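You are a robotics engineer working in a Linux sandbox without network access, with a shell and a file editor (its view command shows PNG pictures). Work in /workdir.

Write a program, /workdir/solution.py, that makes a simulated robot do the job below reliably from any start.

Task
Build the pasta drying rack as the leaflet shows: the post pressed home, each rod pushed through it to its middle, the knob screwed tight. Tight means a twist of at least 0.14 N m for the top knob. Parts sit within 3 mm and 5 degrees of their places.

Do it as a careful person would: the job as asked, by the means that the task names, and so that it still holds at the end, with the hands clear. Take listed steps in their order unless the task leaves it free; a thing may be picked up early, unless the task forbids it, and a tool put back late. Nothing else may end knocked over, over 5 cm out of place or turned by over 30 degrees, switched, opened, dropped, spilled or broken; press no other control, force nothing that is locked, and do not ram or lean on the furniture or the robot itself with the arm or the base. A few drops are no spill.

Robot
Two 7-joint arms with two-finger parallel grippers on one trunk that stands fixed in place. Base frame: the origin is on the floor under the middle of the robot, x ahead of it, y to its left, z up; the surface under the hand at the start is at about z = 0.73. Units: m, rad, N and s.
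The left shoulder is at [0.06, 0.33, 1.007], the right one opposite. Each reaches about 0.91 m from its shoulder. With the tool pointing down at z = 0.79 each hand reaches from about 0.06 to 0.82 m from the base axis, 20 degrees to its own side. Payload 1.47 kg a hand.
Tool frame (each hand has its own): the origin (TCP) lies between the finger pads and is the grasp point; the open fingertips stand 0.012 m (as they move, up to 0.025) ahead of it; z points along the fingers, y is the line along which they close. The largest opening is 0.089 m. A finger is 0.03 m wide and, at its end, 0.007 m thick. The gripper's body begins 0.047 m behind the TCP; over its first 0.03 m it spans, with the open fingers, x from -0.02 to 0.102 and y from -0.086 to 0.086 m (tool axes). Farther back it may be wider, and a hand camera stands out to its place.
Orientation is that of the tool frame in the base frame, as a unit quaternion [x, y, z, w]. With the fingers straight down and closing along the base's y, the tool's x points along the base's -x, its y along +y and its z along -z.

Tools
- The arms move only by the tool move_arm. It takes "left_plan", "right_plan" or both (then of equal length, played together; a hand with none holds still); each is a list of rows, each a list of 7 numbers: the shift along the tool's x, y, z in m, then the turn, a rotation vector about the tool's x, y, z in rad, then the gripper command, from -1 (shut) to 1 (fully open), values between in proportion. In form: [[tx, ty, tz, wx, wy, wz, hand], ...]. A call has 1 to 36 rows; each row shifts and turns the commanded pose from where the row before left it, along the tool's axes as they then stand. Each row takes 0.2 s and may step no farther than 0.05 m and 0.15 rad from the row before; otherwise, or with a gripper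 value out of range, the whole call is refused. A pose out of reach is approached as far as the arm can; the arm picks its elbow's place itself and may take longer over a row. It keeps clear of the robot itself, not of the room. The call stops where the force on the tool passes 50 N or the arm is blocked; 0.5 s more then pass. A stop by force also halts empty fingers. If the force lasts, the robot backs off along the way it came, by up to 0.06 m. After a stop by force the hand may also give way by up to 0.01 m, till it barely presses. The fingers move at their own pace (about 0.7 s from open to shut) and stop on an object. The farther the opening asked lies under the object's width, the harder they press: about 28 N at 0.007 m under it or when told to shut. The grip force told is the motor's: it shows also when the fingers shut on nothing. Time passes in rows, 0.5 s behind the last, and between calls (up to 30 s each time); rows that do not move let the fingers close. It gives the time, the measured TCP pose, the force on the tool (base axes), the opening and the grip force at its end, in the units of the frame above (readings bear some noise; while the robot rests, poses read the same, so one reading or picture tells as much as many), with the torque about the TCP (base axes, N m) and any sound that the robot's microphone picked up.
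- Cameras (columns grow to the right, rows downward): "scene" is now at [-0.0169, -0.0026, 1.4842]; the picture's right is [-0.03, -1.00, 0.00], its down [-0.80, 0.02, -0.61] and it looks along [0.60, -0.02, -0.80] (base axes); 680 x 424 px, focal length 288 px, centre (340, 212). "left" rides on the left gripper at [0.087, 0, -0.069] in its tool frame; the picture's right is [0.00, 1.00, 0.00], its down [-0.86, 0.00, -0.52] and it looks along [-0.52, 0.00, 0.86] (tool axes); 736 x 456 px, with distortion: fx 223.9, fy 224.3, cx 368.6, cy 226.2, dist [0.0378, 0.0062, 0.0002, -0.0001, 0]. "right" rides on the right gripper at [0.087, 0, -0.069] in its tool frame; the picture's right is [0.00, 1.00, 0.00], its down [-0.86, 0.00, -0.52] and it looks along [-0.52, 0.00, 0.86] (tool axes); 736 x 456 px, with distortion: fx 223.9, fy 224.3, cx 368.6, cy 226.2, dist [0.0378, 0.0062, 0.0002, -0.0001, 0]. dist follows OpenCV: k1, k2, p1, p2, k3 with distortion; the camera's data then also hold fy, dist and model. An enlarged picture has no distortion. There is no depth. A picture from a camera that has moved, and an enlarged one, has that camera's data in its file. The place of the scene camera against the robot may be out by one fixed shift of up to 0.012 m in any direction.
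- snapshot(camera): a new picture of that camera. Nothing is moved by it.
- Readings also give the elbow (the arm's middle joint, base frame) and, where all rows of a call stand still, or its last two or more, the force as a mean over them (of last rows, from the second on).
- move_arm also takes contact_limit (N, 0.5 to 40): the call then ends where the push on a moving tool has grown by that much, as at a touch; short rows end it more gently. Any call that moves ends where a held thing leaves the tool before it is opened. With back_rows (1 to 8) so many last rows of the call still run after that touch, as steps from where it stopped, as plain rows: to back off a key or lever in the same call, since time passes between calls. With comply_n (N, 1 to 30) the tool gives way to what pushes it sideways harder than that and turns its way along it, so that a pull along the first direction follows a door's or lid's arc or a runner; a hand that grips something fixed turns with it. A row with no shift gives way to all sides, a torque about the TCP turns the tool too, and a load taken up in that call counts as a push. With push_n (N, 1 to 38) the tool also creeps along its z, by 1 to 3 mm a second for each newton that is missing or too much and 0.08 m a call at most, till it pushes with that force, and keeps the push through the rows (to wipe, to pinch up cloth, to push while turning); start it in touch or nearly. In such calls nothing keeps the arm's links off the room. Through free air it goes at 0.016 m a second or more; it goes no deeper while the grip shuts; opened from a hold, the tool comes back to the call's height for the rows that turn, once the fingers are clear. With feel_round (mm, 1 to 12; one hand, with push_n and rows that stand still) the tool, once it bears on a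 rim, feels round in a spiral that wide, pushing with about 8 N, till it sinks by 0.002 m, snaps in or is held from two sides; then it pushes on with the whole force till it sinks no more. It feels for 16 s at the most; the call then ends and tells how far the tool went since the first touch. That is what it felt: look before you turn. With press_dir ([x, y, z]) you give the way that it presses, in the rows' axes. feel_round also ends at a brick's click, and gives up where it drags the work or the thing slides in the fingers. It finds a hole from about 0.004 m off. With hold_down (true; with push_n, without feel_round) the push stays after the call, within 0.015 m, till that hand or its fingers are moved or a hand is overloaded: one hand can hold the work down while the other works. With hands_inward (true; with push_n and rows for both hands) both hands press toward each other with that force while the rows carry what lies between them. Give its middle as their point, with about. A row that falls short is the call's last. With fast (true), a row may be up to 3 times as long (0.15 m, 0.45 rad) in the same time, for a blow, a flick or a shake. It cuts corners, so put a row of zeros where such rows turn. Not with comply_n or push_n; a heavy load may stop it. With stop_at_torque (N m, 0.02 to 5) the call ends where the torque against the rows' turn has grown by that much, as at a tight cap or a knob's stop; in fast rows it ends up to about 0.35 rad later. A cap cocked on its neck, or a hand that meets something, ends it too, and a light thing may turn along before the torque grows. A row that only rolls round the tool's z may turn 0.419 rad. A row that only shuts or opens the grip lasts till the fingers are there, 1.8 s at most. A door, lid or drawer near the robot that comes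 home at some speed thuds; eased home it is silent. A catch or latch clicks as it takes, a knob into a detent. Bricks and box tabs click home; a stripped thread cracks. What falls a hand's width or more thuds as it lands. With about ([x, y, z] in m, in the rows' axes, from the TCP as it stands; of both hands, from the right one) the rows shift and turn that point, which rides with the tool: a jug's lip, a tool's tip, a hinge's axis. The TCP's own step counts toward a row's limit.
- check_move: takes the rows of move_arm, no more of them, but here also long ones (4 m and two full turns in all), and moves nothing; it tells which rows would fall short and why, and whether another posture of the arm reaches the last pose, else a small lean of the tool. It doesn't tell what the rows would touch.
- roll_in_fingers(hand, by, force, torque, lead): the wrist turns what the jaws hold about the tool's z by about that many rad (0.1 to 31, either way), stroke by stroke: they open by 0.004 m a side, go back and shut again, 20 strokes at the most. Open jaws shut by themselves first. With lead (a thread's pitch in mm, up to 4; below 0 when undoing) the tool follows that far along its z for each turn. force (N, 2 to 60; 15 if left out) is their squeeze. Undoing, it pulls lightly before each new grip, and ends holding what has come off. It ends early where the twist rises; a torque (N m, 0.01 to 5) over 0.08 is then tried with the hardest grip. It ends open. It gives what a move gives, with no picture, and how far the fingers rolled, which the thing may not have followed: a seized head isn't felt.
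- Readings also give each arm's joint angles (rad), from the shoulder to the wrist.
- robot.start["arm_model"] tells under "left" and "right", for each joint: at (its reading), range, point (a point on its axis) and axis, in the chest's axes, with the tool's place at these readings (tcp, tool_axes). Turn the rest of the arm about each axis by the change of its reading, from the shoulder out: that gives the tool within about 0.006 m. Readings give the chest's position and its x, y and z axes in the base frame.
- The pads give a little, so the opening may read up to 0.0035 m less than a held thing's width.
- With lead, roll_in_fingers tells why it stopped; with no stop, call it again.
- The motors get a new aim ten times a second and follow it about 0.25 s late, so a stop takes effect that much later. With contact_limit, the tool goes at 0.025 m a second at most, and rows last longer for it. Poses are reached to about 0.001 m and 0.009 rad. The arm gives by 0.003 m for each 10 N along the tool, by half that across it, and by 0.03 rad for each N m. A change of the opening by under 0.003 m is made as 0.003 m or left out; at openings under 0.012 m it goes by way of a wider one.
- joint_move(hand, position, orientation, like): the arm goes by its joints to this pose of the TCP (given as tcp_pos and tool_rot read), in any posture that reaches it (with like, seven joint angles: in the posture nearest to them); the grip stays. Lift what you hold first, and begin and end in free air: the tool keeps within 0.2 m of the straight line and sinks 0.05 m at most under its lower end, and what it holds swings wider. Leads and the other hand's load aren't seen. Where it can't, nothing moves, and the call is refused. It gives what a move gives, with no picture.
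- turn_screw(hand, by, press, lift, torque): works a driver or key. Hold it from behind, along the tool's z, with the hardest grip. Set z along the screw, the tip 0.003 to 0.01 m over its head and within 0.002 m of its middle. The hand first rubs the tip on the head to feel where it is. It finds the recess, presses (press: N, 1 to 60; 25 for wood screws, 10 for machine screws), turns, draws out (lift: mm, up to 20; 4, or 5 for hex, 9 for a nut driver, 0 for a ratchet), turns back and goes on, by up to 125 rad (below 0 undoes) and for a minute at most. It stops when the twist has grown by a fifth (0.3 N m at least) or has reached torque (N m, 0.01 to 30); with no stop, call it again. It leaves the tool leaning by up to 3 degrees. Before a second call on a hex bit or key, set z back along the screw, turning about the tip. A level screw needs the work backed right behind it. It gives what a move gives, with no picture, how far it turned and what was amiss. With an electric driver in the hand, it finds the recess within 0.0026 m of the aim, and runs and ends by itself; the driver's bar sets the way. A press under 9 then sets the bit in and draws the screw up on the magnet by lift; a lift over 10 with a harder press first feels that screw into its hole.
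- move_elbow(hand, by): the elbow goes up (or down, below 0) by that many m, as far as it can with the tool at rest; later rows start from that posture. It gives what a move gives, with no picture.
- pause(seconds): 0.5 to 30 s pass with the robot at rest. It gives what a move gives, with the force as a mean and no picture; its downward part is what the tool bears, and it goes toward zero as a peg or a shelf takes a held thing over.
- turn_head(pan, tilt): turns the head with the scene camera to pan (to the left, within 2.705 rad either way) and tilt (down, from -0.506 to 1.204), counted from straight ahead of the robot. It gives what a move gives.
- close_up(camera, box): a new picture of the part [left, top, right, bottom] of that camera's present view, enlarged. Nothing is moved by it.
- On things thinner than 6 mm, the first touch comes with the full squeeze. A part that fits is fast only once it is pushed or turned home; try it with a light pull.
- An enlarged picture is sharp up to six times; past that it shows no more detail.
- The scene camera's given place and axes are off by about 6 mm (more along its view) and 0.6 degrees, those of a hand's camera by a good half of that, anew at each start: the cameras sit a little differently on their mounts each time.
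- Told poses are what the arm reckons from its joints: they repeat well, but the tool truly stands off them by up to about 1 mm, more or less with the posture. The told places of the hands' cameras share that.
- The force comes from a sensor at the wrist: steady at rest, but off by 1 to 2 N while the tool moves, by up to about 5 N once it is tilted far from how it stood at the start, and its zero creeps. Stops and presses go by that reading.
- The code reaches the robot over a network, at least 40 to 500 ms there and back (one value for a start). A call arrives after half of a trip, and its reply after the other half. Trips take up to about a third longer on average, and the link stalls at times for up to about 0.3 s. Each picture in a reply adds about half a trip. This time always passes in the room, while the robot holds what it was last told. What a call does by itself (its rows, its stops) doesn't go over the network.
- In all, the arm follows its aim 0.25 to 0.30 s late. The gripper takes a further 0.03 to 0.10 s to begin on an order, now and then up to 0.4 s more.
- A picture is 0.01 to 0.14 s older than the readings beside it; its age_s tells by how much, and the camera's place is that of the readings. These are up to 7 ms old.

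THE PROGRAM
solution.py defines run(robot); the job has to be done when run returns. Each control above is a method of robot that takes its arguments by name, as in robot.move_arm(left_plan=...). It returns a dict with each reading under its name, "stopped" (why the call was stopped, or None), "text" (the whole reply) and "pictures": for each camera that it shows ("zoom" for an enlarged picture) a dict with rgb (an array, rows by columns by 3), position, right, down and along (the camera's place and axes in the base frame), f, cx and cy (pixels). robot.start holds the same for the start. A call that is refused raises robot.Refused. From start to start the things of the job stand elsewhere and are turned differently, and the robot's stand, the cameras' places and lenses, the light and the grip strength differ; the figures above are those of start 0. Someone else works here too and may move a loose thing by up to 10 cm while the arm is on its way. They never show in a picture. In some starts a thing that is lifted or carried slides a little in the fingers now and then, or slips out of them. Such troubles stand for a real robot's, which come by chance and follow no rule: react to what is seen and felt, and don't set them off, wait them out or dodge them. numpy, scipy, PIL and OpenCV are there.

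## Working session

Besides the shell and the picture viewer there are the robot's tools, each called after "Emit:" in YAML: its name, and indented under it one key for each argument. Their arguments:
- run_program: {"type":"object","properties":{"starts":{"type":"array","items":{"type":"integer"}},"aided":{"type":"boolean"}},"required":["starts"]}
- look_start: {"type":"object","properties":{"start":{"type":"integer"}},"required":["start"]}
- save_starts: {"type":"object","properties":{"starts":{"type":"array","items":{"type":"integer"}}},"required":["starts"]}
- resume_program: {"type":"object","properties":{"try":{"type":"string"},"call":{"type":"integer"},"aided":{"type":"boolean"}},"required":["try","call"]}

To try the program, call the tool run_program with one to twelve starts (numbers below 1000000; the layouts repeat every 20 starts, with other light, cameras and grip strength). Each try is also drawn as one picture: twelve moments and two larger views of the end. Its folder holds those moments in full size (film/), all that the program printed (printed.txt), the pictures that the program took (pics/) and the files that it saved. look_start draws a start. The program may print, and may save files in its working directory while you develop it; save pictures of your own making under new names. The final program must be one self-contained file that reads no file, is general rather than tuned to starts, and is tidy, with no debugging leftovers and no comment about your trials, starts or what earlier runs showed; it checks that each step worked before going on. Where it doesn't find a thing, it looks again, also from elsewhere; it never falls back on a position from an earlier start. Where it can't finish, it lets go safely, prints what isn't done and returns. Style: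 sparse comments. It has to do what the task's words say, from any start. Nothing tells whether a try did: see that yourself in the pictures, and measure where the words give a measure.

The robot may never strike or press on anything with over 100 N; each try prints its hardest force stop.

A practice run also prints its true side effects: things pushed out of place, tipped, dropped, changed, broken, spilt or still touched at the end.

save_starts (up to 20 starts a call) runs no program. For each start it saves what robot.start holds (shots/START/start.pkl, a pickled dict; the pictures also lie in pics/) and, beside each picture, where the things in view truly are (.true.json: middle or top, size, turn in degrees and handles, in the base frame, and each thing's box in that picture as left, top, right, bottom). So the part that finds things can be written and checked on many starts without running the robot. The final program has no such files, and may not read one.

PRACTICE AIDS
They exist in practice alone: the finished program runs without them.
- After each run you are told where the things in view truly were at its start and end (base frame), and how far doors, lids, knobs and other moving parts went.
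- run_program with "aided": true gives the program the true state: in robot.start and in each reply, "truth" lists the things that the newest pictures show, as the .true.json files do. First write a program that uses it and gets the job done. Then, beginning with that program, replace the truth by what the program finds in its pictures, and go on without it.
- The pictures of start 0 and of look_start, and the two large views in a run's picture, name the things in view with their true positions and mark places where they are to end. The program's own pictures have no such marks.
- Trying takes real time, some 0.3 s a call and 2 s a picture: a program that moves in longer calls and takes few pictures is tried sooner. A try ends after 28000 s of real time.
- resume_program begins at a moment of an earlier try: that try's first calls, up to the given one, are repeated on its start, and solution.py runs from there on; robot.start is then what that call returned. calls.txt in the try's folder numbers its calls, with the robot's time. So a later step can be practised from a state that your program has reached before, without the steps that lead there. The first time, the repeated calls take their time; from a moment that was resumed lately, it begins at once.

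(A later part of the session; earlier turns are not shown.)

```bash
cd /workdir && cat dev/p1_base.py dev/p1_geo.py dev/p2_vision.py
```

```text
"""Builds the pasta drying rack: feet, post, nine rods, knob."""
import cv2
import numpy as np
from numpy.linalg import inv, norm
from scipy.spatial.transform import Rotation

PI = np.pi
EX, EY, EZ = np.eye(3)
MM = 0.001
DEG = PI / 180
FULL_OPENING = 0.089


class Trouble(Exception):
    """A step didn't work out."""


def unit(v):
    v = np.asarray(v, float)
    return v / np.maximum(norm(v, axis=-1, keepdims=True), 1e-12)


def rot(w):
    return Rotation.from_rotvec(np.asarray(w, float)).as_matrix()


def rotvec(R):
    return Rotation.from_matrix(R).as_rotvec()


def pose(p=(0, 0, 0), R=None):
    T = np.eye(4)
    T[:3, 3] = p
    if R is not None:
        T[:3, :3] = R
    return T


def spin(w):
    return pose(R=rot(w))


def carry(T, X):
    return np.asarray(X, float) @ T[:3, :3].T + T[:3, 3]


def wrap(a, period=2 * PI):
    return (a + period / 2) % period - period / 2


def heading(v):
    return np.arctan2(v[1], v[0])


def toward(a):
    return np.stack([np.cos(a), np.sin(a), 0 * np.asarray(a)], -1)


def down(azimuth, lean=0.0):
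    """Fingers down with the camera toward azimuth; lean tips the wrist to the camera's side."""
    return rot(EZ * azimuth) @ rot(EY * lean) @ np.diag([1.0, -1.0, -1.0])


def between(a, b):
    """The least rotation vector that takes direction a to b."""
    axis = np.cross(a, b)
    return unit(axis) * np.arctan2(norm(axis), np.dot(a, b))


def camera_pose(pic):
    axes = np.column_stack([pic["right"], pic["down"], pic["along"]])
    return pose(pic["position"], Rotation.from_matrix(axes).as_matrix())


# The kit's dimensions; FOOT, NOTCH, MORTISE and TENON are half-widths, then the height.
FOOT = (0.12, 0.023, 0.03)
FOOT_END, FOOT_FLAT, NOTCH, BEVEL = 0.018, 0.06, 0.0237, 0.002
MORTISE = (0.0126, 0.0076)
TENON, TENON_BEVEL = (0.012, 0.007, 0.0268), 0.0025
POST_RADIUS, POST_HEIGHT, STUD_HEIGHT = 0.018, 0.3, 0.013
HOLE_RADIUS = 0.0063
HOLES = [(0.1225 + 0.01954 * k, (100 + 20 * k) * DEG) for k in range(9)]
PLAIN_HOLES = HOLES[:7] + HOLES[8:]
ROD_RADIUS, ROD_HALF = 0.006, 0.15
KNOB_RADIUS, KNOB_HEIGHT = 0.017, 0.03


class Frame:
    """A pose to be estimated, with how far it may lie from its first guess (own axes)."""

    def __init__(self, T, shift=0.0, turn=0.0):
        self.T, self.prior = T.copy(), T.copy()
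        self.slack = np.r_[np.broadcast_to(shift, 3), np.broadcast_to(turn, 3)].astype(float)

    def restart(self, shift=0.0, turn=0.0):
        """Takes the present estimate as the first guess."""
        self.__init__(self.T, shift, turn)
        return self


def chain(frames):
    T = np.eye(4)
    for frame in frames:
        T = T @ frame.T
    return T


def colours(rgb):
    log = np.log(cv2.GaussianBlur(rgb.astype(np.float32), (0, 0), 0.8) + 4)
    red, yellow = log[..., 0] - log[..., 1], log[..., 1] - log[..., 2]
    return np.dstack([log.mean(2), red - yellow, red + yellow])


def table_colour(rgb):
    """Brightness, hue and saturation of the bare table, the largest wooden area in view."""
    c = colours(rgb).reshape(-1, 3)
    c = c[c[:, 0] > 3.8]
    return np.median(c[c[:, 2] > np.percentile(c[:, 2], 93) - 0.15], axis=0)


def ramp(x, a, b):
    return np.clip((x - a) / (b - a), 0, 1)


def sample(image, uv):
    uv = uv.astype(np.float32)
    flat = uv.reshape(-1, uv.shape[-2], 2)
    out = cv2.remap(image, flat[..., 0], flat[..., 1], cv2.INTER_LINEAR, borderMode=cv2.BORDER_REPLICATE)
    return out.reshape(uv.shape[:-1] + image.shape[2:])


class View:
    """An undistorted picture, the frames that place its camera, and what is wood in it."""

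    def __init__(self, pic, frames, table, hands=()):
        self.frames, self.hands = frames, list(hands)
        self.f, self.centre = pic["f"], np.array([pic["cx"], pic["cy"]])
        self.size = np.array(pic["rgb"].shape[1::-1])
        self.rgb = cv2.GaussianBlur(pic["rgb"].astype(np.float32), (0, 0), 0.7)
        bright, hue, sat = np.moveaxis(colours(pic["rgb"]) - table.astype(np.float32), 2, 0)
        wood = ramp(sat, -0.26, -0.16)
        dark = ramp(hue + 0.12 * np.clip(sat - 0.05, 0, 0.4) + 0.04 * np.clip(-bright - 0.3, 0, 0.7), 0.025, 0.06)
        self.maps = {"dark": wood * dark, "pale": wood * ramp(-hue, 0.035, 0.07), "wood": wood, "bright": bright}

    def project(self, X):
        c = carry(inv(chain(self.frames)), X)
        depth = np.maximum(c[..., 2], 1e-3)
        return self.centre + self.f * c[..., :2] / depth[..., None], depth

    def shows(self, uv, border=2):
        return np.all((uv > border) & (uv < self.size - 1 - border), axis=-1)


class Body:
    def __init__(self, shape, *frames):
        self.shape, self.frames = shape, frames

    @property
    def T(self):
        return chain(self.frames)


def hidden(X, eye, bodies):
    """Which of the points X can't be seen from eye."""
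    ray = eye - X
    length = norm(ray, axis=1, keepdims=True)
    out = np.zeros(len(X), bool)
    for body in bodies:
        back = inv(body.T)
        start, way = carry(back, X), (ray / length) @ back[:3, :3].T
        low, high = body.shape.box
        with np.errstate(divide="ignore", invalid="ignore"):
            t = np.stack([(low - start) / way, (high - start) / way])
        near = np.maximum(np.nanmax(t.min(0), axis=1), 1.5 * MM)
        far = np.minimum(np.nanmin(t.max(0), axis=1), length[:, 0] - 0.02)
        k = np.flatnonzero((far > near) & ~out)
        t = near[k, None] + (far - near)[k, None] * np.linspace(0.02, 0.98, 20)
        out[k] = body.shape.inside(start[k, None] + t[..., None] * way[k, None]).any(1)
    return out


def find_edges(view, body, blockers, reach, rough):
    """Looks across the body's expected edges, within reach (m), for the real ones."""
    T, eye = body.T, chain(view.frames)[:3, 3]
    P, along, outward, outline = body.shape.edges(carry(inv(T), eye))
    X = carry(T, P)
    uv, depth = view.project(X)
    keep = view.shows(uv, 4) & (depth > 0.03) & (outline | (not rough))
    keep[keep] = ~hidden(X[keep], eye, blockers)
    tangent = view.project(X + along @ T[:3, :3].T * 1e-4)[0] - uv
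    keep &= norm(tangent, axis=1) > 0.1e-4 * view.f / depth
    if keep.sum() < 3:
        return None
    P, X, uv, depth, tangent = P[keep], X[keep], uv[keep], depth[keep], unit(tangent[keep])
    normal = tangent[:, ::-1] * [1, -1]
    side = view.project(X + outward[keep] @ T[:3, :3].T * 1e-4)[0] - uv
    normal *= np.where(np.sum(side * normal, 1) < 0, -1, 1)[:, None]
    scale = view.f / depth
    span = np.maximum(reach * scale, 2.5)
    stride = np.maximum(span / 12, 0.5)
    across = np.arange(-18, 19) * stride[:, None]
    breadth = np.clip(0.5 * MM * scale, 0.7, 2.0)[:, None, None] * np.linspace(-1.5, 1.5, 5)[:, None]
    spots = (uv[:, None, None] + breadth[..., None] * tangent[:, None, None]
             + across[:, None, :, None] * normal[:, None, None])
    if rough:
        line = sample(view.maps[body.shape.wood], spots).mean(1)
        total = np.cumsum(line, axis=1)
        mean = (total[:, 4:] - total[:, :-4]) / 4
        score = np.pad(mean[:, :-5] - mean[:, 5:], ((0, 0), (5, 4)))
        least = 0.3
    else:
        line = sample(view.rgb, spots).mean(1)
        change = np.pad(line[:, 2:] - line[:, :-2], ((0, 0), (1, 1), (0, 0))) / (2 * stride[:, None, None])
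        tone = unit(line + 4)
        shade = np.sum(change * tone, 2)
        tint = norm(change - shade[..., None] * tone, axis=2)
        score = np.hypot(shade, 3 * tint) / (norm(line.mean(1), axis=1, keepdims=True) + 20)
        least = 0.012
    peak = (score >= np.roll(score, 1, 1)) & (score > np.roll(score, -1, 1))
    peak &= (np.abs(across) <= span[:, None]) & view.shows(spots[:, 2])
    best = np.argmax(score * peak * np.exp(-0.7 * (across / span[:, None]) ** 2), axis=1).clip(1, 35)
    k = np.arange(len(best))
    a, b, c = score[k, best - 1], score[k, best], score[k, best + 1]
    offset = across[k, best] + stride * np.clip(0.5 * (a - c) / np.minimum(a - 2 * b + c, -1e-9), -1, 1)
    weight = peak[k, best] * ramp(b, least, 2.5 * least)
    return {"P": P, "uv": uv + offset[:, None] * normal, "normal": normal, "weight": weight, "scale": scale}


def residuals(view, body, edges):
    X = carry(body.T, edges["P"])
    uv, depth = view.project(X)
    return np.sum((uv - edges["uv"]) * edges["normal"], axis=1), X, uv, depth


def improve(found, free, noise):
    """One robust Gauss-Newton step on all free frames."""
    slot = {id(frame): 6 * i for i, frame in enumerate(free)}
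    slack = np.maximum(np.concatenate([frame.slack for frame in free]), 1e-6)
    drift = [inv(frame.prior) @ frame.T for frame in free]
    H = np.diag(slack ** -2)
    g = np.concatenate([np.r_[D[:3, 3], rotvec(D[:3, :3])] for D in drift]) / slack ** 2
    for view, body, edges in found:
        r, X, uv, depth = residuals(view, body, edges)
        n = edges["normal"]
        pull = np.column_stack([n * view.f, -np.sum(n * (uv - view.centre), 1)]) / depth[:, None]
        pull = pull @ chain(view.frames)[:3, :3].T
        J = np.zeros((len(r), len(g)))
        for frames, sign in ((body.frames, 1), (view.frames, -1)):
            T = np.eye(4)
            for frame in frames:
                T = T @ frame.T
                if id(frame) in slot:
                    twist = np.hstack([pull @ T[:3, :3], np.cross(X - T[:3, 3], pull) @ T[:3, :3]])
                    J[:, slot[id(frame)]:slot[id(frame)] + 6] += sign * twist
        sigma = np.hypot(0.5, noise * edges["scale"])
        w = edges["weight"] / (1 + (r / sigma / 1.5) ** 2) ** 2 / (2 * sigma) ** 2
        H += J.T @ (J * w[:, None])
        g += J.T @ (w * r)
    step = -slack * np.linalg.solve(H * np.outer(slack, slack), g * slack)
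    for frame in free:
        s = step[slot[id(frame)]:][:6]
        frame.T = frame.T @ pose(s[:3], rot(s[3:]))


def fit(scenes, reach=8 * MM):
    """Fits bodies to pictures, from within reach (m) of their poses; scenes holds (view, bodies)."""
    frames = [f for view, bodies in scenes for part in [view, *bodies] for f in part.frames]
    free = list({id(f): f for f in frames if f.slack.any()}.values())
    stages = [(r, True) for r in reach * 0.6 ** np.r_[0, np.arange(8)] if r > 2 * MM]
    stages += [(r * MM, False) for r in (1.6, 1.2, 0.9, 0.7)]
    for span, rough in stages:
        found = [(view, body, find_edges(view, body, bodies + view.hands, span, rough))
                 for view, bodies in scenes for body in bodies]
        found = [item for item in found if item[2]]
        for noise in (0.6, 0.35, 0.2):
            improve(found, free, noise * span)


def match(view, body, others=()):
    """The share of the body's expected edges that the view shows in their places."""
    edges = find_edges(view, body, [body, *others, *view.hands], 0.7 * MM, False)
    if not edges:
        return 0.0
    met = np.abs(residuals(view, body, edges)[0]) < np.hypot(1.0, 0.5 * MM * edges["scale"])
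    return np.sum(met & (edges["weight"] > 0.3)) / (len(met) + 6)
```

```bash
cd /workdir && cat dev/p2_shapes.py dev/p2_search.py
```

```text
def line_samples(a, b, n1, n2, gap):
    """Points on a straight edge between two faces with normals n1 and n2."""
    a, b = np.asarray(a, float), np.asarray(b, float)
    n = max(2, int(norm(b - a) / gap))
    P = a + (b - a) * ((np.arange(n) + 0.7) / (n + 0.4))[:, None]
    return np.stack(np.broadcast_arrays(P, unit(b - a), unit(n1), unit(n2)), 1)


def ring_samples(radius, z, slope1, slope2, n):
    """Points on a circle round z between two faces; slopes are the normals' elevations."""
    radial = toward((np.arange(n) + 0.5) * 2 * PI / n)
    normals = [radial * np.cos(s) + EZ * np.sin(s) for s in (slope1, slope2)]
    return np.stack([radial * radius + EZ * z, np.cross(EZ, radial), *normals], 1)


def facing(samples, eye):
    P, along, n1, n2 = np.moveaxis(samples, 1, 0)
    a, b = np.sum(unit(eye - P) * n1, 1), np.sum(unit(eye - P) * n2, 1)
    seen = (np.maximum(a, b) > 0.08) & (np.abs(a) + np.abs(b) > 0.1)
    return P[seen], along[seen], (n1 + n2)[seen], (np.minimum(a, b) < 0)[seen]


def limbs(radius, heights, eye):
    """The two outlines of a cylinder round z."""
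    half = np.arccos(min(radius / max(norm(eye[:2]), 1e-6), 1))
    radial = np.repeat(toward(heading(eye) + np.array([half, -half])), len(heights), axis=0)
    P = radial * radius + EZ * np.tile(heights, 2)[:, None]
    return P, 0 * P + EZ, radial, np.ones(len(P), bool)


def joined(*parts):
    return [np.concatenate(columns) for columns in zip(*parts)]


class Foot:
    """A half-lapped foot: x along it, z up from the middle of its sole."""
    wood = "dark"

    def __init__(self, notch_on_top):
        self.notch_on_top = notch_on_top
        L, W, H = FOOT
        self.box = np.array([[-L, -W, 0], [L, W, H]])
        if notch_on_top:
            half = [(L, 0), (L, FOOT_END), (FOOT_FLAT, H), (NOTCH + BEVEL, H), (NOTCH, H - BEVEL), (NOTCH, H / 2)]
            rim, (a, b) = H / 2, MORTISE
        else:
            half = [(NOTCH, H / 2), (NOTCH, 0), (L, 0), (L, FOOT_END), (FOOT_FLAT, H)]
            rim, (b, a) = H, MORTISE
        corners = np.array([(x, 0, z) for x, z in half] + [(-x, 0, z) for x, z in half[::-1]])
        normals = unit(np.cross(np.roll(corners, -1, 0) - corners, -EY))
        parts = []
        for i, c in enumerate(corners):
            following = corners[(i + 1) % len(corners)]
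            if norm(following - c) > 0.01:
                parts += [line_samples(c + s * W * EY, following + s * W * EY, normals[i], s * EY, 0.005) for s in (1, -1)]
            concave = abs(abs(c[0]) - NOTCH) + abs(c[2] - H / 2) < 1e-6
            if normals[i] @ normals[i - 1] < 0.5 and not concave:
                parts.append(line_samples(c - W * EY, c + W * EY, normals[i], normals[i - 1], 0.003))
        for s in (1, -1):
            parts.append(line_samples((s * a, -b, rim), (s * a, b, rim), EZ, -s * EX, 0.0015))
            parts.append(line_samples((-a, s * b, rim), (a, s * b, rim), EZ, -s * EY, 0.0015))
        self.samples = np.concatenate(parts)

    def edges(self, eye):
        P, along, outward, outline = facing(self.samples, eye)
        return P, along, outward, outline & (np.abs(P[:, 0]) > NOTCH + 2 * MM)

    def inside(self, P):
        x, y, z = np.abs(P[..., 0]), np.abs(P[..., 1]), P[..., 2]
        top = np.interp(x, [FOOT_FLAT, FOOT[0]], [FOOT[2], FOOT_END])
        notch = (x < NOTCH + 0.3 * MM) & ((z > FOOT[2] / 2 - 0.3 * MM) == self.notch_on_top)
        a, b = MORTISE if self.notch_on_top else MORTISE[::-1]
        return (z < top - 0.2 * MM) & (z > 0) & (x < FOOT[0]) & (y < FOOT[1] - 0.2 * MM) & ~notch & ~((x < a) & (y < b))


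class Post:
    """The post: z up from its shoulder, x along the wide side of its tenon."""
    wood = "pale"

    def __init__(self):
        R = POST_RADIUS
        self.box = np.array([[-R, -R, -TENON[2]], [R, R, POST_HEIGHT]])
        a, b, depth = TENON
        parts = [ring_samples(R, 0, 0, -PI / 2, 36), ring_samples(R, POST_HEIGHT, 0, PI / 2, 36)]
        for s in (1, -1):
            parts += [line_samples((s * a, t * b, -2 * MM), (s * a, t * b, 4 * MM - depth), s * EX, t * EY, 0.0015) for t in (1, -1)]
            parts.append(line_samples((TENON_BEVEL - a, s * b, -depth), (a - TENON_BEVEL, s * b, -depth), s * EY, -EZ, 0.0015))
        self.samples = np.concatenate(parts)
        t = (np.arange(20) + 0.5) * 2 * PI / 20
        side, up = HOLE_RADIUS * np.cos(t), HOLE_RADIUS * np.sin(t)
        out = np.sqrt(R ** 2 - side ** 2)
        rim = np.column_stack([out, side, up])
        rim = np.stack([rim, unit(np.column_stack([side * up / out, -up, side])), unit(rim * [1, 1, 0]), -unit(rim * [0, 1, 1])], 1)
        self.rims = np.concatenate([rim @ rot(EZ * (angle + flip)).T + np.outer([1, 0, 0, 0], EZ * height)
                                    for height, angle in PLAIN_HOLES for flip in (0, PI)])

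    def edges(self, eye):
        rims = self.rims[np.sum(unit(eye - self.rims[:, 0]) * self.rims[:, 2], 1) > 0.15]
        return joined(facing(self.samples, eye), limbs(POST_RADIUS, np.arange(0.003, POST_HEIGHT, 0.004), eye),
                      (rims[:, 0], rims[:, 1], rims[:, 3], np.zeros(len(rims), bool)))

    def inside(self, P):
        tenon = np.all(np.abs(P) < np.subtract(TENON, 0.2 * MM), axis=-1)
        return tenon | (norm(P[..., :2], axis=-1) < POST_RADIUS - 0.3 * MM) & (P[..., 2] > 0)


class Turned:
    """A round part about z with a cylinder as its second-lowest stretch; profile holds (radius, z)."""

    def __init__(self, wood, profile, gap):
        self.wood, self.profile, self.gap = wood, np.array(profile), gap
        r, z = self.profile.T
        self.box = np.array([[-r.max(), -r.max(), z[0]], [r.max(), r.max(), z[-1]]])
        slopes = np.r_[-PI / 2, np.arctan2(-np.diff(r), np.diff(z)), PI / 2]
        self.rings = [ring_samples(r[i], z[i], slopes[i], slopes[i + 1], int(r[i] / 0.00035)) for i in range(len(r))]

    def edges(self, eye):
        parts = [facing(ring, eye) for ring in self.rings]
        parts[1:-1] = [[column[part[3]] for column in part] for part in parts[1:-1]]
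        (radius, low), (_, high) = self.profile[1:3]
        return joined(*parts, limbs(radius, np.arange(low + self.gap / 2, high, self.gap), eye))

    def inside(self, P):
        r, z = self.profile.T
        return norm(P[..., :2], axis=-1) < np.interp(P[..., 2], z, r, 0, 0) - 0.3 * MM


class Gripper:
    """What a gripper hides, in its tool frame."""
    box = np.array([[-0.05, -0.09, -0.3], [0.05, 0.09, 0.027]])

    def __init__(self, opening):
        self.half = opening / 2
        self.tip = fingertip(opening)

    def inside(self, P):
        x, y, z = np.abs(P[..., 0]), np.abs(P[..., 1]) - self.half, P[..., 2] - self.tip
        finger = (x < 0.018) & (y > -0.002) & (y < 0.012 + 0.6 * np.clip(-z - 0.025, 0, 0.06)) & (z < 0.002)
        return finger | (P[..., 2] < -0.044) & (x < 0.034 + 0.3 * (-0.044 - P[..., 2])) & (np.abs(P[..., 1]) < 0.06)


def fingertip(opening):
    """How far the fingertips stand ahead of the TCP."""
    return 0.025 - 0.013 * (opening / FULL_OPENING) ** 2


LOWER, CROSS, POST = Foot(True), Foot(False), Post()
ROD = Turned("pale", [(0.004, -ROD_HALF), (ROD_RADIUS, 0.003 - ROD_HALF), (ROD_RADIUS, ROD_HALF - 0.003), (0.004, ROD_HALF)], 0.004)
KNOB = Turned("dark", [(0.0148, 0), (KNOB_RADIUS, 0.0033), (KNOB_RADIUS, 0.0217), (0.013, KNOB_HEIGHT)], 0.0015)
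LYING = np.array([[0, 0, 1], [1, 0, 0], [0, 1, 0.0]])
CELL = 0.003
FLOOR_PLAN = np.stack(np.meshgrid(np.arange(0.12, 0.95, CELL), np.arange(-0.85, 0.85, CELL), indexing="ij"), -1)


def corners(shape, T):
    low, high = shape.box
    return carry(T, np.array(np.meshgrid(*zip(low, high))).reshape(3, -1).T)


def middle(shape, T):
    return carry(T, shape.box.mean(0))


def at_height(z):
    return np.dstack([FLOOR_PLAN, np.full(FLOOR_PLAN.shape[:2], z)])


def overhead(view, name, z):
    """One of the view's maps, laid flat at height z."""
    uv, _ = view.project(at_height(z))
    return sample(view.maps[name], uv.clip(-9, 9999)) * view.shows(uv, 0)


def bars(plan, length, width, gap, count):
    """The best places for a bar in a flat map, as (score, place, angle)."""
    n = int((length / 2 + gap + 0.012) / CELL)
    x, y = np.mgrid[-n:n + 1, -n:n + 1] * CELL
    best, angles = np.zeros(plan.shape), np.zeros(plan.shape)
    for angle in np.arange(0, 180, 2 if length > width else 180) * DEG:
        u, v = np.abs(x * np.cos(angle) + y * np.sin(angle)), np.abs(y * np.cos(angle) - x * np.sin(angle))
        outside = np.maximum(u - length / 2, v - width / 2) if length > width else np.hypot(u, v) - width / 2
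        core, rim = ramp(-outside, -CELL / 2, CELL / 2), (outside > gap) & (outside < gap + 0.009)
        score = cv2.filter2D(plan.astype(np.float32), -1, core / core.sum() - rim / rim.sum(), borderType=cv2.BORDER_CONSTANT)
        angles[score > best] = angle
        best = np.maximum(best, score)
    found = []
    for _ in range(count):
        k = np.unravel_index(np.argmax(best), best.shape)
        found.append((best[k], FLOOR_PLAN[k], angles[k]))
        offset = (FLOOR_PLAN - FLOOR_PLAN[k]) @ rot(EZ * angles[k])[:2, :2]
        best[(np.abs(offset[..., 0]) < length * 0.7 + 0.01) & (np.abs(offset[..., 1]) < width * 0.8 + 0.006)] = 0
    return [item for item in found if item[0] > 0.3]


def guesses(view, shape, table_z, near=None, known=()):
    """Rough poses of parts of this shape that lie on the table in the view, best first."""
    length, width, gap, z, count = {LOWER: (0.24, 0.046, 0.006, 0.018, 3), CROSS: (0.24, 0.046, 0.006, 0.022, 3),
                                    POST: (0.32, 0.036, 0.006, 0.028, 2), ROD: (0.3, 0.012, 0.004, 0.024, 12),
                                    KNOB: (0.036, 0.036, 0.008, 0.02, 4)}[shape]
    plan = overhead(view, shape.wood, table_z + z)
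    if near is not None:
        plan[norm(FLOOR_PLAN - near[:2], axis=2) > 0.16 + length / 2] = 0
    cells = np.nonzero(plan > 0.05)
    plan[tuple(np.array(cells)[:, hidden_by_parts(view, at_height(table_z + z)[cells], known)])] = 0
    poses = []
    for _, (x, y), angle in bars(plan, length, width, gap, count):
        R = rot(EZ * angle) @ (LYING if shape in (POST, ROD) else np.eye(3))
        poses.append(pose(np.array([x, y, table_z + z]) - R @ shape.box.mean(0), R))
    return poses


def hidden_by_parts(view, X, bodies):
    """Which points appear at or next to one of the bodies."""
    mask = np.zeros(view.size[::-1], np.uint8)
    for body in bodies:
        uv, depth = view.project(corners(body.shape, body.T))
        if depth.min() > 0.01:
            cv2.fillConvexPoly(mask, cv2.convexHull(uv.clip(-9999, 9999).astype(np.int32)), 1)
    mask = cv2.dilate(mask, np.ones((5, 5), np.uint8))
    u, v = np.clip(view.project(X)[0], 0, view.size - 1).astype(int).T
    return mask[v, u] > 0


def hole_darkness(views, T):
    """How much darker than their rims the post's holes look, were it at T."""
    total = []
    for view in views:
        eye = chain(view.frames)[:3, 3]
        for height, angle in PLAIN_HOLES:
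            for out in (toward(angle), -toward(angle)):
                spot = carry(T, out * POST_RADIUS + EZ * (height + np.array([0, 0.003, -0.003, 0.0098, -0.0098]))[:, None])
                uv, _ = view.project(spot)
                square = unit(eye - spot[0]) @ T[:3, :3] @ out
                if square > 0.4 and view.shows(uv).all():
                    bright = sample(view.maps["bright"], uv)
                    total.append(square * np.clip(bright[3:].max() - bright[:3].mean(), 0, 0.8))
    return sum(total) / (len(total) + 2)


def fit_lying(views, shape, T, reach=10 * MM):
    """Fits a part that lies loose, from a rough pose. Gives its pose and how well it matches."""
    def attempt(start, span, turn):
        pivot = pose(shape.box.mean(0))
        body = Body(shape, Frame(start @ pivot, 0.012, turn), Frame(inv(pivot)))
        for view in views:
            view.frames[0].T = view.frames[0].prior.copy()
        fit([(view, [body]) for view in views], span)
        return body.T, min(match(view, body) for view in views)

    if shape is POST:
        T = attempt(T, reach, [0.06, 0.06, 0])[0]
        ends = [T, T @ pose(EZ * (POST_HEIGHT - TENON[2]), rot(EX * PI)), T @ pose(EZ * POST_HEIGHT, rot(EX * PI))]
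        options = [E @ pose(EZ * slide, rot(EZ * roll)) for E in ends
                   for slide in (-0.012, -0.006, 0, 0.006, 0.012) for roll in np.arange(0, PI, 12 * DEG)]
        return attempt(max(options, key=lambda option: hole_darkness(views, option)), 5 * MM, [0.03, 0.03, 0.15])
    if shape is ROD:
        return attempt(T, min(reach, 7 * MM), [0.04, 0.04, 0])
    if shape is KNOB:
        pivot = pose(shape.box.mean(0))
        tips = [0 * EZ] + [toward(a) * 0.4 for a in np.arange(6) * PI / 3]
        results = []
        for tip in tips:
            results.append(attempt(T @ pivot @ spin(tip) @ inv(pivot), reach, [0.2, 0.2, 0]))
            if results[-1][1] > 0.8:
                break
        return max(results, key=lambda result: result[1])
    results = [attempt(T, reach, [0.1, 0.05, 0.08])]
    for roll in (0.17, -0.17):
        if results[-1][1] < 0.85:
            results.append(attempt(results[0][0] @ spin(EX * roll), 4 * MM, [0.1, 0.05, 0.08]))
    return max(results, key=lambda result: result[1])
```

```bash
cd /workdir && cat dev/p3_arm.py dev/p4_eyes.py
```

```text
class Arm:
    """One arm: keeps the commanded pose and turns goals into rows."""

    def __init__(self, robot, side):
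        self.robot, self.side = robot, side
        model = robot.start["arm_model"][side]
        self.shoulder = np.add(model["point"][0], robot.start["chest position"])
        self.roll_sign = np.sign(np.dot(model["axis"][6], model["tool_axes"][2]))
        self.read(robot.start)
        self.aim = self.tcp.copy()
        self.width = FULL_OPENING

    def read(self, reply):
        self.reply = reply
        get = lambda name: reply[f"{self.side}_{name}"]
        self.tcp = pose(get("tcp_pos"), Rotation.from_quat(get("tool_rot")).as_matrix())
        self.force = np.array(reply.get(f"{self.side}_mean force", get("contact_force")))
        self.torque = np.array(get("wrist_torque"))
        self.opening = get("opening")
        self.joints = np.array(get("joint angles"))

    def outward(self, p):
        return heading(np.asarray(p) - self.shoulder)

    def row(self, shift=(0, 0, 0), turn=(0, 0, 0)):
        hand = np.clip(2 * self.width / FULL_OPENING - 1, -1, 1)
        return [float(v) for v in (*shift, *turn, hand)]

    def path(self, A, B, step, turn):
        """Poses from A to B; the wrist rolls the way that keeps it off its limit."""
        swing = between(A[:3, 2], B[:3, 2])
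        roll = heading((rot(swing) @ A[:3, :3]).T @ B[:3, 0])
        if abs(roll) > 1.2:
            sweep = wrap(self.outward(B[:3, 3]) - self.outward(self.tcp[:3, 3]))
            done = heading((rot(between(self.tcp[:3, 2], A[:3, 2])) @ self.tcp[:3, :3]).T @ A[:3, 0])
            wrist = self.joints[6] * self.roll_sign + done + sweep
            roll = min(roll + np.array([0, 2 * PI, -2 * PI]), key=lambda r: abs(wrist + r) + 0.1 * abs(r))
        shift = B[:3, 3] - A[:3, 3]
        n = int(max(1, np.ceil(norm(shift) / step), np.ceil(np.hypot(norm(swing), roll) / turn)))
        return [pose(A[:3, 3] + shift * s, rot(swing * s) @ A[:3, :3] @ rot(EZ * roll * s))
                for s in np.arange(1, n + 1) / n]

    def play(self, poses, rest=0, **options):
        """Runs through poses; gives why it stopped, or None."""
        poses = list(poses) + [poses[-1]] * rest
        for first in range(0, len(poses), 36):
            rows = []
            for T in poses[first:first + 36]:
                step = inv(self.aim) @ T
                rows.append(self.row(step[:3, 3], rotvec(step[:3, :3])))
                self.aim = T
            self.read(self.robot.move_arm(**{f"{self.side}_plan": rows}, **options))
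            if self.reply["stopped"]:
                self.aim = self.tcp.copy()
                return self.reply["stopped"]
        return None

    def move(self, *goals, step=0.04, turn=0.14, **options):
        poses, A = [], self.aim
        for B in goals:
            poses += self.path(A, B, step, turn)
            A = B
        return self.play(poses, **options)

    def miss(self, T):
        D = inv(T) @ self.tcp
        return norm(D[:3, 3]), norm(rotvec(D[:3, :3]))

    def go(self, *goals, **options):
        """A move through free air that has to arrive."""
        stopped = self.move(*goals, **options)
        for _ in range(2):
            far, off = self.miss(goals[-1])
            if stopped or (far < 2 * MM and off < 0.015):
                break
            self.aim = self.tcp.copy()
            stopped = self.move(goals[-1], **options)
        far, off = self.miss(goals[-1])
        if far > 5 * MM or off > 0.04:
            self.aim = self.tcp.copy()
            raise Trouble(f"the {self.side} hand fell short by {far:.3f} m ({stopped or 'out of reach'})")

    def trim(self, goal, step=0.01):
        """A short move that ends as near to goal as the arm can."""
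        self.go(goal, step=step, rest=2)
        for _ in range(3):
            far, off = self.miss(goal)
            if far < 0.5 * MM and off < 0.006:
                break
            self.aim = self.tcp.copy()
            self.move(goal, rest=2)
        self.aim = goal.copy()

    def grip(self, width):
        self.width = width
        self.play([self.aim])
        return self.opening

    def rest(self, seconds=0.5):
        self.read(self.robot.pause(seconds=seconds))
        return self.force


class Eyes:
    """The three cameras and how each sits on its mount."""

    def __init__(self, robot, arms):
        self.robot, self.arms, self.wide = robot, arms, robot.start["pictures"]
        self.table = {name: table_colour(pic["rgb"]) for name, pic in self.wide.items()}
        self.nominal = {side: inv(arm.tcp) @ camera_pose(self.wide[side]) for side, arm in arms.items()}
        self.nominal["scene"] = np.eye(4)
        self.mount = {name: Frame(T) for name, T in self.nominal.items()}

    def box(self, name, points, margin):
        """The part of the camera's picture that holds the points."""
        pic = self.wide[name]
        size = np.array(pic["rgb"].shape[1::-1], float)
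        if points is None:
            return [0.0, 0.0, *map(float, size)]
        stance = self.arms[name].tcp if name in self.arms else camera_pose(pic)
        c = carry(inv(stance @ self.mount[name].T), points)
        depth = np.maximum(c[:, 2:], 0.02)
        spots = np.concatenate([c[:, :2] + s * margin for s in (1, -1)]) / np.tile(depth, (2, 1))
        r2 = np.minimum(np.sum(spots ** 2, 1, keepdims=True), 4)
        k1, k2 = pic.get("dist", (0, 0))[:2]
        uv = np.clip(spots * (1 + k1 * r2 + k2 * r2 ** 2) * pic["f"] + [pic["cx"], pic["cy"]], 0, size)
        extent = size * np.clip((np.ptp(uv, axis=0) / size).max(), 1 / 6, 1)
        corner = np.clip((uv.min(0) + uv.max(0) - extent) / 2, 0, size - extent)
        return [float(v) for v in (*corner, *(corner + extent))]

    def view(self, name, points=None, margin=0.012):
        pic = self.robot.close_up(camera=name, box=self.box(name, points, margin))["pictures"]["zoom"]
        stance = Frame(camera_pose(pic) @ inv(self.nominal[name]), 0.5 * MM, 0.001)
        hands = [Body(Gripper(arm.opening), Frame(arm.tcp)) for arm in self.arms.values()]
        return View(pic, [stance, self.mount[name]], self.table[name], hands)

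    def stand(self, arm, target, azimuth, lean, distance):
        """The tool pose from which the hand's camera sees the target clear of the fingers."""
        away = (target - arm.shoulder) * [1, 1, 0]
        R = rot(np.cross(unit(away), EZ) * np.clip(2.5 * (norm(away) - 0.58), 0, 0.5)) @ down(azimuth, lean)
        eye = target - distance * R @ rot(EY * -0.26) @ EZ
        return pose(eye - R @ self.mount[arm.side].T[:3, 3], R)
```

```bash
cd /workdir && cat dev/p5_job.py
```

```text
NAMES = {LOWER: "lower foot", CROSS: "cross foot", POST: "post", ROD: "rod", KNOB: "knob"}
GOOD_MATCH = 0.6
ENTRY = 95 * DEG
OVERHANG = 0.115


def levelled(T):
    return pose(T[:3, 3], rot(between(T[:3, 2], EZ)) @ T[:3, :3])


def backed(T, distance):
    """The tool pose T, drawn back along the fingers."""
    return T @ pose(-EZ * distance)


def raised(T, height):
    return pose(EZ * height) @ T


class Job:
    def __init__(self, robot):
        self.robot = robot
        self.left, self.right = Arm(robot, "left"), Arm(robot, "right")
        self.eyes = Eyes(robot, {"left": self.left, "right": self.right})
        self.table = 0.73
        self.rack = None
        self.built = []

    def travel(self, arm, goal, height=0.14, **options):
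        """Goes to goal, crossing at least this high over the table."""
        z = self.table + height
        way = [raised(arm.aim, z - arm.aim[2, 3])] if arm.aim[2, 3] < z - 0.005 else []
        if goal[2, 3] < z - 0.005:
            way.append(raised(goal, z - goal[2, 3]))
        arm.go(*way, goal, **options)

    def park(self, arm):
        side = np.sign(arm.shoulder[1])
        self.travel(arm, pose(arm.shoulder * [1, 1, 0] + [0.33, 0.12 * side, self.table + 0.32], down(0)), 0.3)

    def table_view(self):
        area = [(x, y, self.table) for x in (0.25, 0.85) for y in (-0.7, 0.7)]
        return self.eyes.view("scene", np.array(area))

    def sightings(self, arm, shape):
        """Rough poses of loose parts of a shape: by the head first, then by the hand from several places."""
        found = guesses(self.table_view(), shape, self.table, known=self.built)
        if shape is ROD:
            found.sort(key=lambda T: norm(T[:2, 3] - self.rack.T[:2, 3]))
        if shape in (LOWER, CROSS):
            found.sort(key=lambda T: -self.likeness([self.eyes.view("scene", corners(shape, T), 0.04)], shape, T))
        yield from found
        side = np.sign(arm.shoulder[1])
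        for x, y in ((0.4, 0.36), (0.5, 0.5), (0.28, 0.2)):
            self.travel(arm, pose((x, y * side, self.table + 0.36), down(0, -0.45)), 0.36)
            yield from guesses(self.eyes.view(arm.side), shape, self.table, known=self.built)[:3]

    def likeness(self, views, shape, T):
        """How much more the foot at T looks like this one than like the other."""
        other = CROSS if shape is LOWER else LOWER
        return fit_lying(views, shape, T, 15 * MM)[1] - fit_lying(views, other, T, 15 * MM)[1]

    def examine(self, arm, shape, T, azimuth):
        """Looks at a sighting from above. Gives the part's pose and the view, or None."""
        centre = middle(shape, T)
        self.travel(arm, self.eyes.stand(arm, centre, azimuth, -0.3, 0.27), rest=1)
        wide = self.eyes.view(arm.side, corners(shape, T), 0.12)
        near = guesses(wide, shape, self.table, centre, self.built)
        for T in sorted(near, key=lambda T: norm(middle(shape, T) - centre))[:2]:
            view = self.eyes.view(arm.side, corners(shape, T), 0.025)
            T, share = fit_lying([view], shape, T)
            if share > GOOD_MATCH and (shape not in (LOWER, CROSS) or self.likeness([view], shape, T) > 0):
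                return T, view
        return None

    def pick(self, arm, shape, grasp, width, opening=FULL_OPENING):
        """Finds a loose part and takes it by grasp(pose). Gives its pose in the hand."""
        for _ in range(3):
            for T in self.sightings(arm, shape):
                try:
                    held = self.take(arm, shape, T, grasp, width, opening)
                except Trouble as trouble:
                    print(f"{NAMES[shape]}: {trouble}")
                    break
                if held is not None:
                    return held
        raise Trouble(f"the {NAMES[shape]} could not be picked up")

    def take(self, arm, shape, T, grasp, width, opening):
        arm.width = opening
        seen = self.examine(arm, shape, T, heading(grasp(T)[:3, 0]))
        if not seen:
            return None
        T, first = seen
        self.travel(arm, backed(grasp(T), 0.07), 0.09, rest=1)
        body = Body(shape, Frame(T, 0.003, 0.02))
        second = self.eyes.view(arm.side, corners(shape, T))
        fit([(first, [body]), (second, [body])], 3 * MM)
        if match(second, body) < GOOD_MATCH:
            raise Trouble("it has moved")
        goal = grasp(body.T)
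        stopped = arm.move(backed(goal, 0.05), goal, step=0.02, contact_limit=6)
        if (stopped and arm.miss(goal)[0] > 3 * MM) or abs(arm.grip(0) - width + 0.0015) > 0.004:
            arm.grip(opening)
            arm.move(backed(arm.aim, 0.07))
            raise Trouble("the grasp missed")
        return inv(arm.tcp) @ body.T

    def in_hand(self, arm, shape, held, reach=8 * MM):
        """Measures how a held part sits in the fingers."""
        view = self.eyes.view(arm.side, corners(shape, arm.tcp @ held))
        body = Body(shape, view.frames[0], Frame(held, [0.006, 0.002, 0.006], 0.05))
        fit([(view, [body])], reach)
        if arm.opening < 0.005 or match(view, body) < GOOD_MATCH:
            raise Trouble(f"the {NAMES[shape]} has slipped")
        return body.frames[1].T

    def let_go(self, arm, opening=FULL_OPENING):
        arm.grip(opening)
        arm.go(backed(arm.aim, 0.06))

    def bare_spots(self, radius, own):
        """Places on the table and how much bare wood lies round each, the part own aside."""
        view = self.table_view()
        bare = overhead(view, "wood", self.table) - overhead(view, "dark", self.table) - overhead(view, "pale", self.table)
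        cells = at_height(self.table).reshape(-1, 3)
        local = np.abs(carry(inv(own.T), cells) - own.shape.box.mean(0))[:, :2]
        bare[np.all(local < np.ptp(own.shape.box, axis=0)[:2] / 2 + 0.04, axis=1).reshape(bare.shape) & (overhead(view, "wood", self.table) > 0.3)] = 1
        bare = cv2.medianBlur((bare > 0.4).astype(np.uint8), 5)
        return cells, np.minimum(cv2.distanceTransform(bare, cv2.DIST_L2, 5).ravel() * CELL, radius)

    def foot_grasp(self, arm, T, wish=None):
        """A top grasp beside the notch, with the camera over the notch."""
        yaw = heading(T[:3, 0])
        def cost(azimuth):
            turns = [wrap(azimuth - arm.outward(T[:3, 3]))]
            if wish is not None:
                turns.append(turns[0] + wrap(wish - azimuth, PI))
            return max(np.abs(turns))
        flip = min((0, PI), key=lambda flip: cost(yaw + flip))
        return T @ spin(EZ * flip) @ pose((-0.045, 0, 0.027), down(0))

    def set_lower_foot(self):
        for arm in (self.left, self.right):
            self.park(arm)
        T = next(self.sightings(self.right, LOWER))
        cells, room = self.bare_spots(0.17, Body(LOWER, Frame(T)))
        reach = np.maximum(*(norm((cells - arm.shoulder)[:, :2], axis=1) for arm in (self.left, self.right)))
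        spot = cells[np.argmax(room - 0.7 * np.maximum(reach - 0.58, 0) - 0.15 * norm(cells - T[:3, 3], axis=1))]
        yaw = ENTRY - HOLES[0][1]
        arm = self.left if T[1, 3] > 0 else self.right
        held = self.pick(arm, LOWER, lambda T: self.foot_grasp(arm, T, yaw), 2 * FOOT[1])
        arm.go(raised(arm.aim, 0.05))
        now = heading((arm.tcp @ held)[:3, 0])
        goal = pose(spot, rot(EZ * (now + wrap(yaw - now, PI))))
        arm.go(raised(goal, 0.05) @ inv(held), step=0.025, rest=1)
        held = self.in_hand(arm, LOWER, held)
        arm.move(raised(goal, 0.012) @ inv(held), step=0.02)
        arm.move(raised(goal, -0.008) @ inv(held), step=0.003, contact_limit=4)
        T = levelled(arm.tcp @ held)
        self.let_go(arm)
        self.calibrate(T)

    def calibrate(self, T):
        """Works out how the cameras sit on their mounts, from views of the lower foot."""
        foot = Body(LOWER, Frame(T, 0.008, [0.001, 0.001, 0.04]))
        views = []
        for arm, other in ((self.left, self.right), (self.right, self.left)):
            self.park(other)
            for turn, lean, distance in ((1.6, 0.15, 0.19), (1.6, -0.55, 0.25), (0, -0.2, 0.2), (-1.6, -0.55, 0.25), (-1.6, 0.15, 0.19)):
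                self.travel(arm, self.eyes.stand(arm, T[:3, 3], arm.outward(T[:3, 3]) + turn, lean, distance), 0.08, rest=1)
                views.append(self.eyes.view(arm.side, corners(LOWER, T), 0.02))
        self.park(self.right)
        views.append(self.eyes.view("scene", corners(LOWER, T), 0.03))
        for name, mount in self.eyes.mount.items():
            mount.restart(*((0.01, 0.012) if name == "scene" else (0.005, 0.008)))
        fit([(view, [foot]) for view in views], 15 * MM)
        for mount in self.eyes.mount.values():
            mount.restart()
        if min(match(view, foot) for view in views) < GOOD_MATCH:
            raise Trouble("the lower foot moved while it was looked at")
        self.rack = foot.frames[0].restart()
        self.table = self.rack.T[2, 3]
        self.built = [foot]

    def set_cross_foot(self):
        arm = self.right
        held = self.pick(arm, CROSS, lambda T: self.foot_grasp(arm, T), 2 * FOOT[1])
        arm.go(raised(arm.aim, 0.1), step=0.025)
        outward = toward(arm.outward(self.rack.T[:3, 3]))
        seat = max((spin(EZ * PI / 2), spin(EZ * -PI / 2)), key=lambda S: (self.rack.T @ S @ inv(held))[:3, 0] @ outward)
        arm.go(*(raised(self.rack.T @ seat, height) @ inv(held) for height in (0.11, 0.045)), step=0.025, rest=1)
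        held = self.in_hand(arm, CROSS, held)
        area = carry(self.rack.T, [(x, y, 0.02) for x in (-0.11, 0.11) for y in (-0.11, 0.11)])
        for height in (0.036, 0.019):
            arm.trim(raised(self.rack.T @ seat, height) @ inv(held))
            held = self.sight(arm, CROSS, held, [self.eyes.view(name, area) for name in (arm.side, "scene")])
        self.mate(arm, self.rack.T @ seat @ inv(held), 0.015)
        self.let_go(arm)
        self.built.append(Body(CROSS, self.rack, Frame(seat)))

    def sight(self, arm, shape, held, views):
        """Measures the rack and a held part together. Gives the part's pose in the hand."""
        self.rack.restart([0.003, 0.003, 0.001], [0.002, 0.002, 0.02])
        part = Body(shape, Frame(arm.tcp, 0.003, 0.03), Frame(held))
        self.eyes.mount["scene"].restart(0.002, 0.002)
        fit([(view, self.built + [part]) for view in views], 4 * MM)
        self.eyes.mount["scene"].restart()
        self.rack.restart()
        return inv(arm.tcp) @ part.T

    def mate(self, arm, home, depth):
        arm.trim(raised(home, depth + 0.003), 0.003)
        arm.move(raised(home, -0.002), step=0.002, contact_limit=5)
        press = [float(v) for v in arm.aim[:3, :3].T @ -EZ]
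        if arm.tcp[2, 3] - home[2, 3] > depth - 0.003:
            arm.play([arm.aim] * 3, push_n=15, feel_round=3, press_dir=press)
        arm.play([arm.aim] * 10, push_n=25, press_dir=press)
        arm.aim = arm.tcp.copy()

    def from_side(self, target, azimuth, points):
        """A view by the left hand from beside the target."""
        arm, R = self.left, down(azimuth - PI / 2) @ rot(EX * 0.35)
        arm.width = 0.01
        eye = target + 0.17 * toward(azimuth) + 0.15 * EZ
        arm.go(pose(eye - R @ self.eyes.mount[arm.side].T[:3, 3], R), rest=2)
        return self.eyes.view(arm.side, points)

    def set_post(self):
        arm = self.right

        def grasp(T):
            side = unit(np.cross(T[:3, 2], EZ))
            return pose(carry(T, 0.15 * EZ) + 0.005 * EZ, np.column_stack([T[:3, 2], side, np.cross(T[:3, 2], side)]))

        held = self.pick(arm, POST, grasp, 2 * POST_RADIUS, 0.062)
        arm.go(raised(arm.aim, 0.25), step=0.025)
        top = FOOT[2] * EZ
        outward = toward(arm.outward(self.rack.T[:3, 3]))
        seat = max((pose(top), pose(top, rot(EZ * PI))), key=lambda S: (self.rack.T @ S @ inv(held))[:3, 2] @ outward)
        arm.go(raised(self.rack.T @ seat, 0.1) @ inv(held), step=0.025, turn=0.1, rest=1)
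        held = self.in_hand(arm, POST, held)
        mouth = carry(self.rack.T, top)
        area = mouth + np.array([(x, y, z) for x in (-0.04, 0.04) for y in (-0.04, 0.04) for z in (-0.03, 0.1)])
        for height, azimuths in ((0.037, (2.3, 1.3)), (0.031, (1.3,))):
            arm.trim(raised(self.rack.T @ seat, height) @ inv(held))
            views = [self.from_side(mouth, azimuth, area) for azimuth in azimuths]
            views.append(self.eyes.view("scene", np.vstack([area, mouth + 0.34 * EZ])))
            held = self.sight(arm, POST, held, views)
        self.mate(arm, self.rack.T @ seat @ inv(held), TENON[2])
        self.let_go(arm)
        self.post = Body(POST, self.rack, Frame(seat))
        self.built.append(self.post)
        self.park(self.left)
        arm.go(backed(arm.aim, 0.05))
        arm.go(raised(arm.aim, 0.12))
        self.park(arm)

    def rack_points(self):
        return carry(self.rack.T, [(x, y, z) for x in (-0.12, 0.12) for y in (-0.12, 0.12) for z in (0, 0.34)])

    def measure_rack(self, views):
        self.rack.restart([0.004, 0.004, 0.001], [0.003, 0.003, 0.03])
        fit([(view, self.built) for view in views], 5 * MM)
        self.rack.restart()

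    def turn_rack(self, k):
        """The right hand takes the post by its top, turns hole k to the entry side and holds it there."""
        arm = self.right
        turn = wrap(ENTRY - heading(self.post.T[:3, :3] @ toward(HOLES[k][1])) + 1.0, PI) - 1.0
        top = carry(self.post.T, (POST_HEIGHT - 0.015) * EZ)
        start, end = pose(top, down(ENTRY - PI - turn)), pose(top, down(ENTRY - PI))
        if norm((arm.aim[:3, 3] - top)[:2]) > 0.01:
            arm.width = 0.07
            self.travel(arm, raised(start, 0.07), 0.39)
            arm.move(start, step=0.02, contact_limit=6)
        else:
            arm.grip(0.05)
        arm.trim(start)
        arm.grip(0)
        arm.move(end, turn=0.07, rest=1)
        self.rack.T = pose(top, rot(EZ * turn)) @ pose(-top) @ self.rack.T
        arm.move(raised(end, -0.003), step=0.002, rest=2)

    def rod_grasp(self, T):
        back = T[:3, 2] * np.sign(T[:3, 2] @ toward(self.left.outward(T[:3, 3]) + 0.5))
        room = T[2, 3] - self.table
        lean, depth = (0.2, 0.0145) if room > 0.02 else (0.05, 0.0215)
        R = rot(between(toward(heading(back)), back)) @ down(heading(back), lean)
        return pose(T[:3, 3] - (ROD_HALF - OVERHANG) * back - depth * R[:, 2], R)

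    def set_rod(self, k):
        arm = self.left
        self.turn_rack(k)
        held = self.pick(arm, ROD, self.rod_grasp, 2 * ROD_RADIUS, 0.021)
        if held[0, 2] < 0:
            held = held @ spin(EX * PI)
        height, angle = HOLES[k]
        out = toward(angle) * np.sign(self.post.T[:3, :3] @ toward(angle) @ toward(ENTRY))
        seat = pose(height * EZ, np.column_stack([np.cross(EZ, out), EZ, out]))

        def holding(gap):
            """The tool pose with the rod's tip this far before the post."""
            R = seat[:3, :3] @ rot(EZ * (heading(-(inv(held))[:3, 2]) * -1 + PI / 2))
            return self.post.T @ pose(seat[:3, 3] + (POST_RADIUS + gap + ROD_HALF) * out, R) @ inv(held)

        arm.go(raised(arm.aim, 0.03), step=0.01)
        arm.go(raised(arm.aim, holding(0)[2, 3] + 0.03 - arm.aim[2, 3]), raised(holding(0.03), 0.03), step=0.03, turn=0.12)
        for gap in (0.012, 0.005):
            arm.trim(holding(gap))
            mouth = carry(self.post.T, seat[:3, 3] + POST_RADIUS * out)
            views = [self.eyes.view(arm.side), self.eyes.view(arm.side, np.array([mouth, arm.tcp[:3, 3]]), 0.03),
                     self.eyes.view("scene", np.vstack([self.rack_points(), corners(ROD, arm.tcp @ held)]))]
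            held = self.sight(arm, ROD, held, views)
        arm.trim(holding(0.003))
        for gap in np.arange(-0.003, -0.045, -0.006):
            if arm.move(holding(gap), step=0.002, contact_limit=12, rest=3):
                break
        self.eyes.view(arm.side), self.eyes.view("scene", self.rack_points())


def run(robot):
    job = Job(robot)
    job.set_lower_foot()
    job.set_cross_foot()
    job.set_post()
    job.set_rod(0)
```

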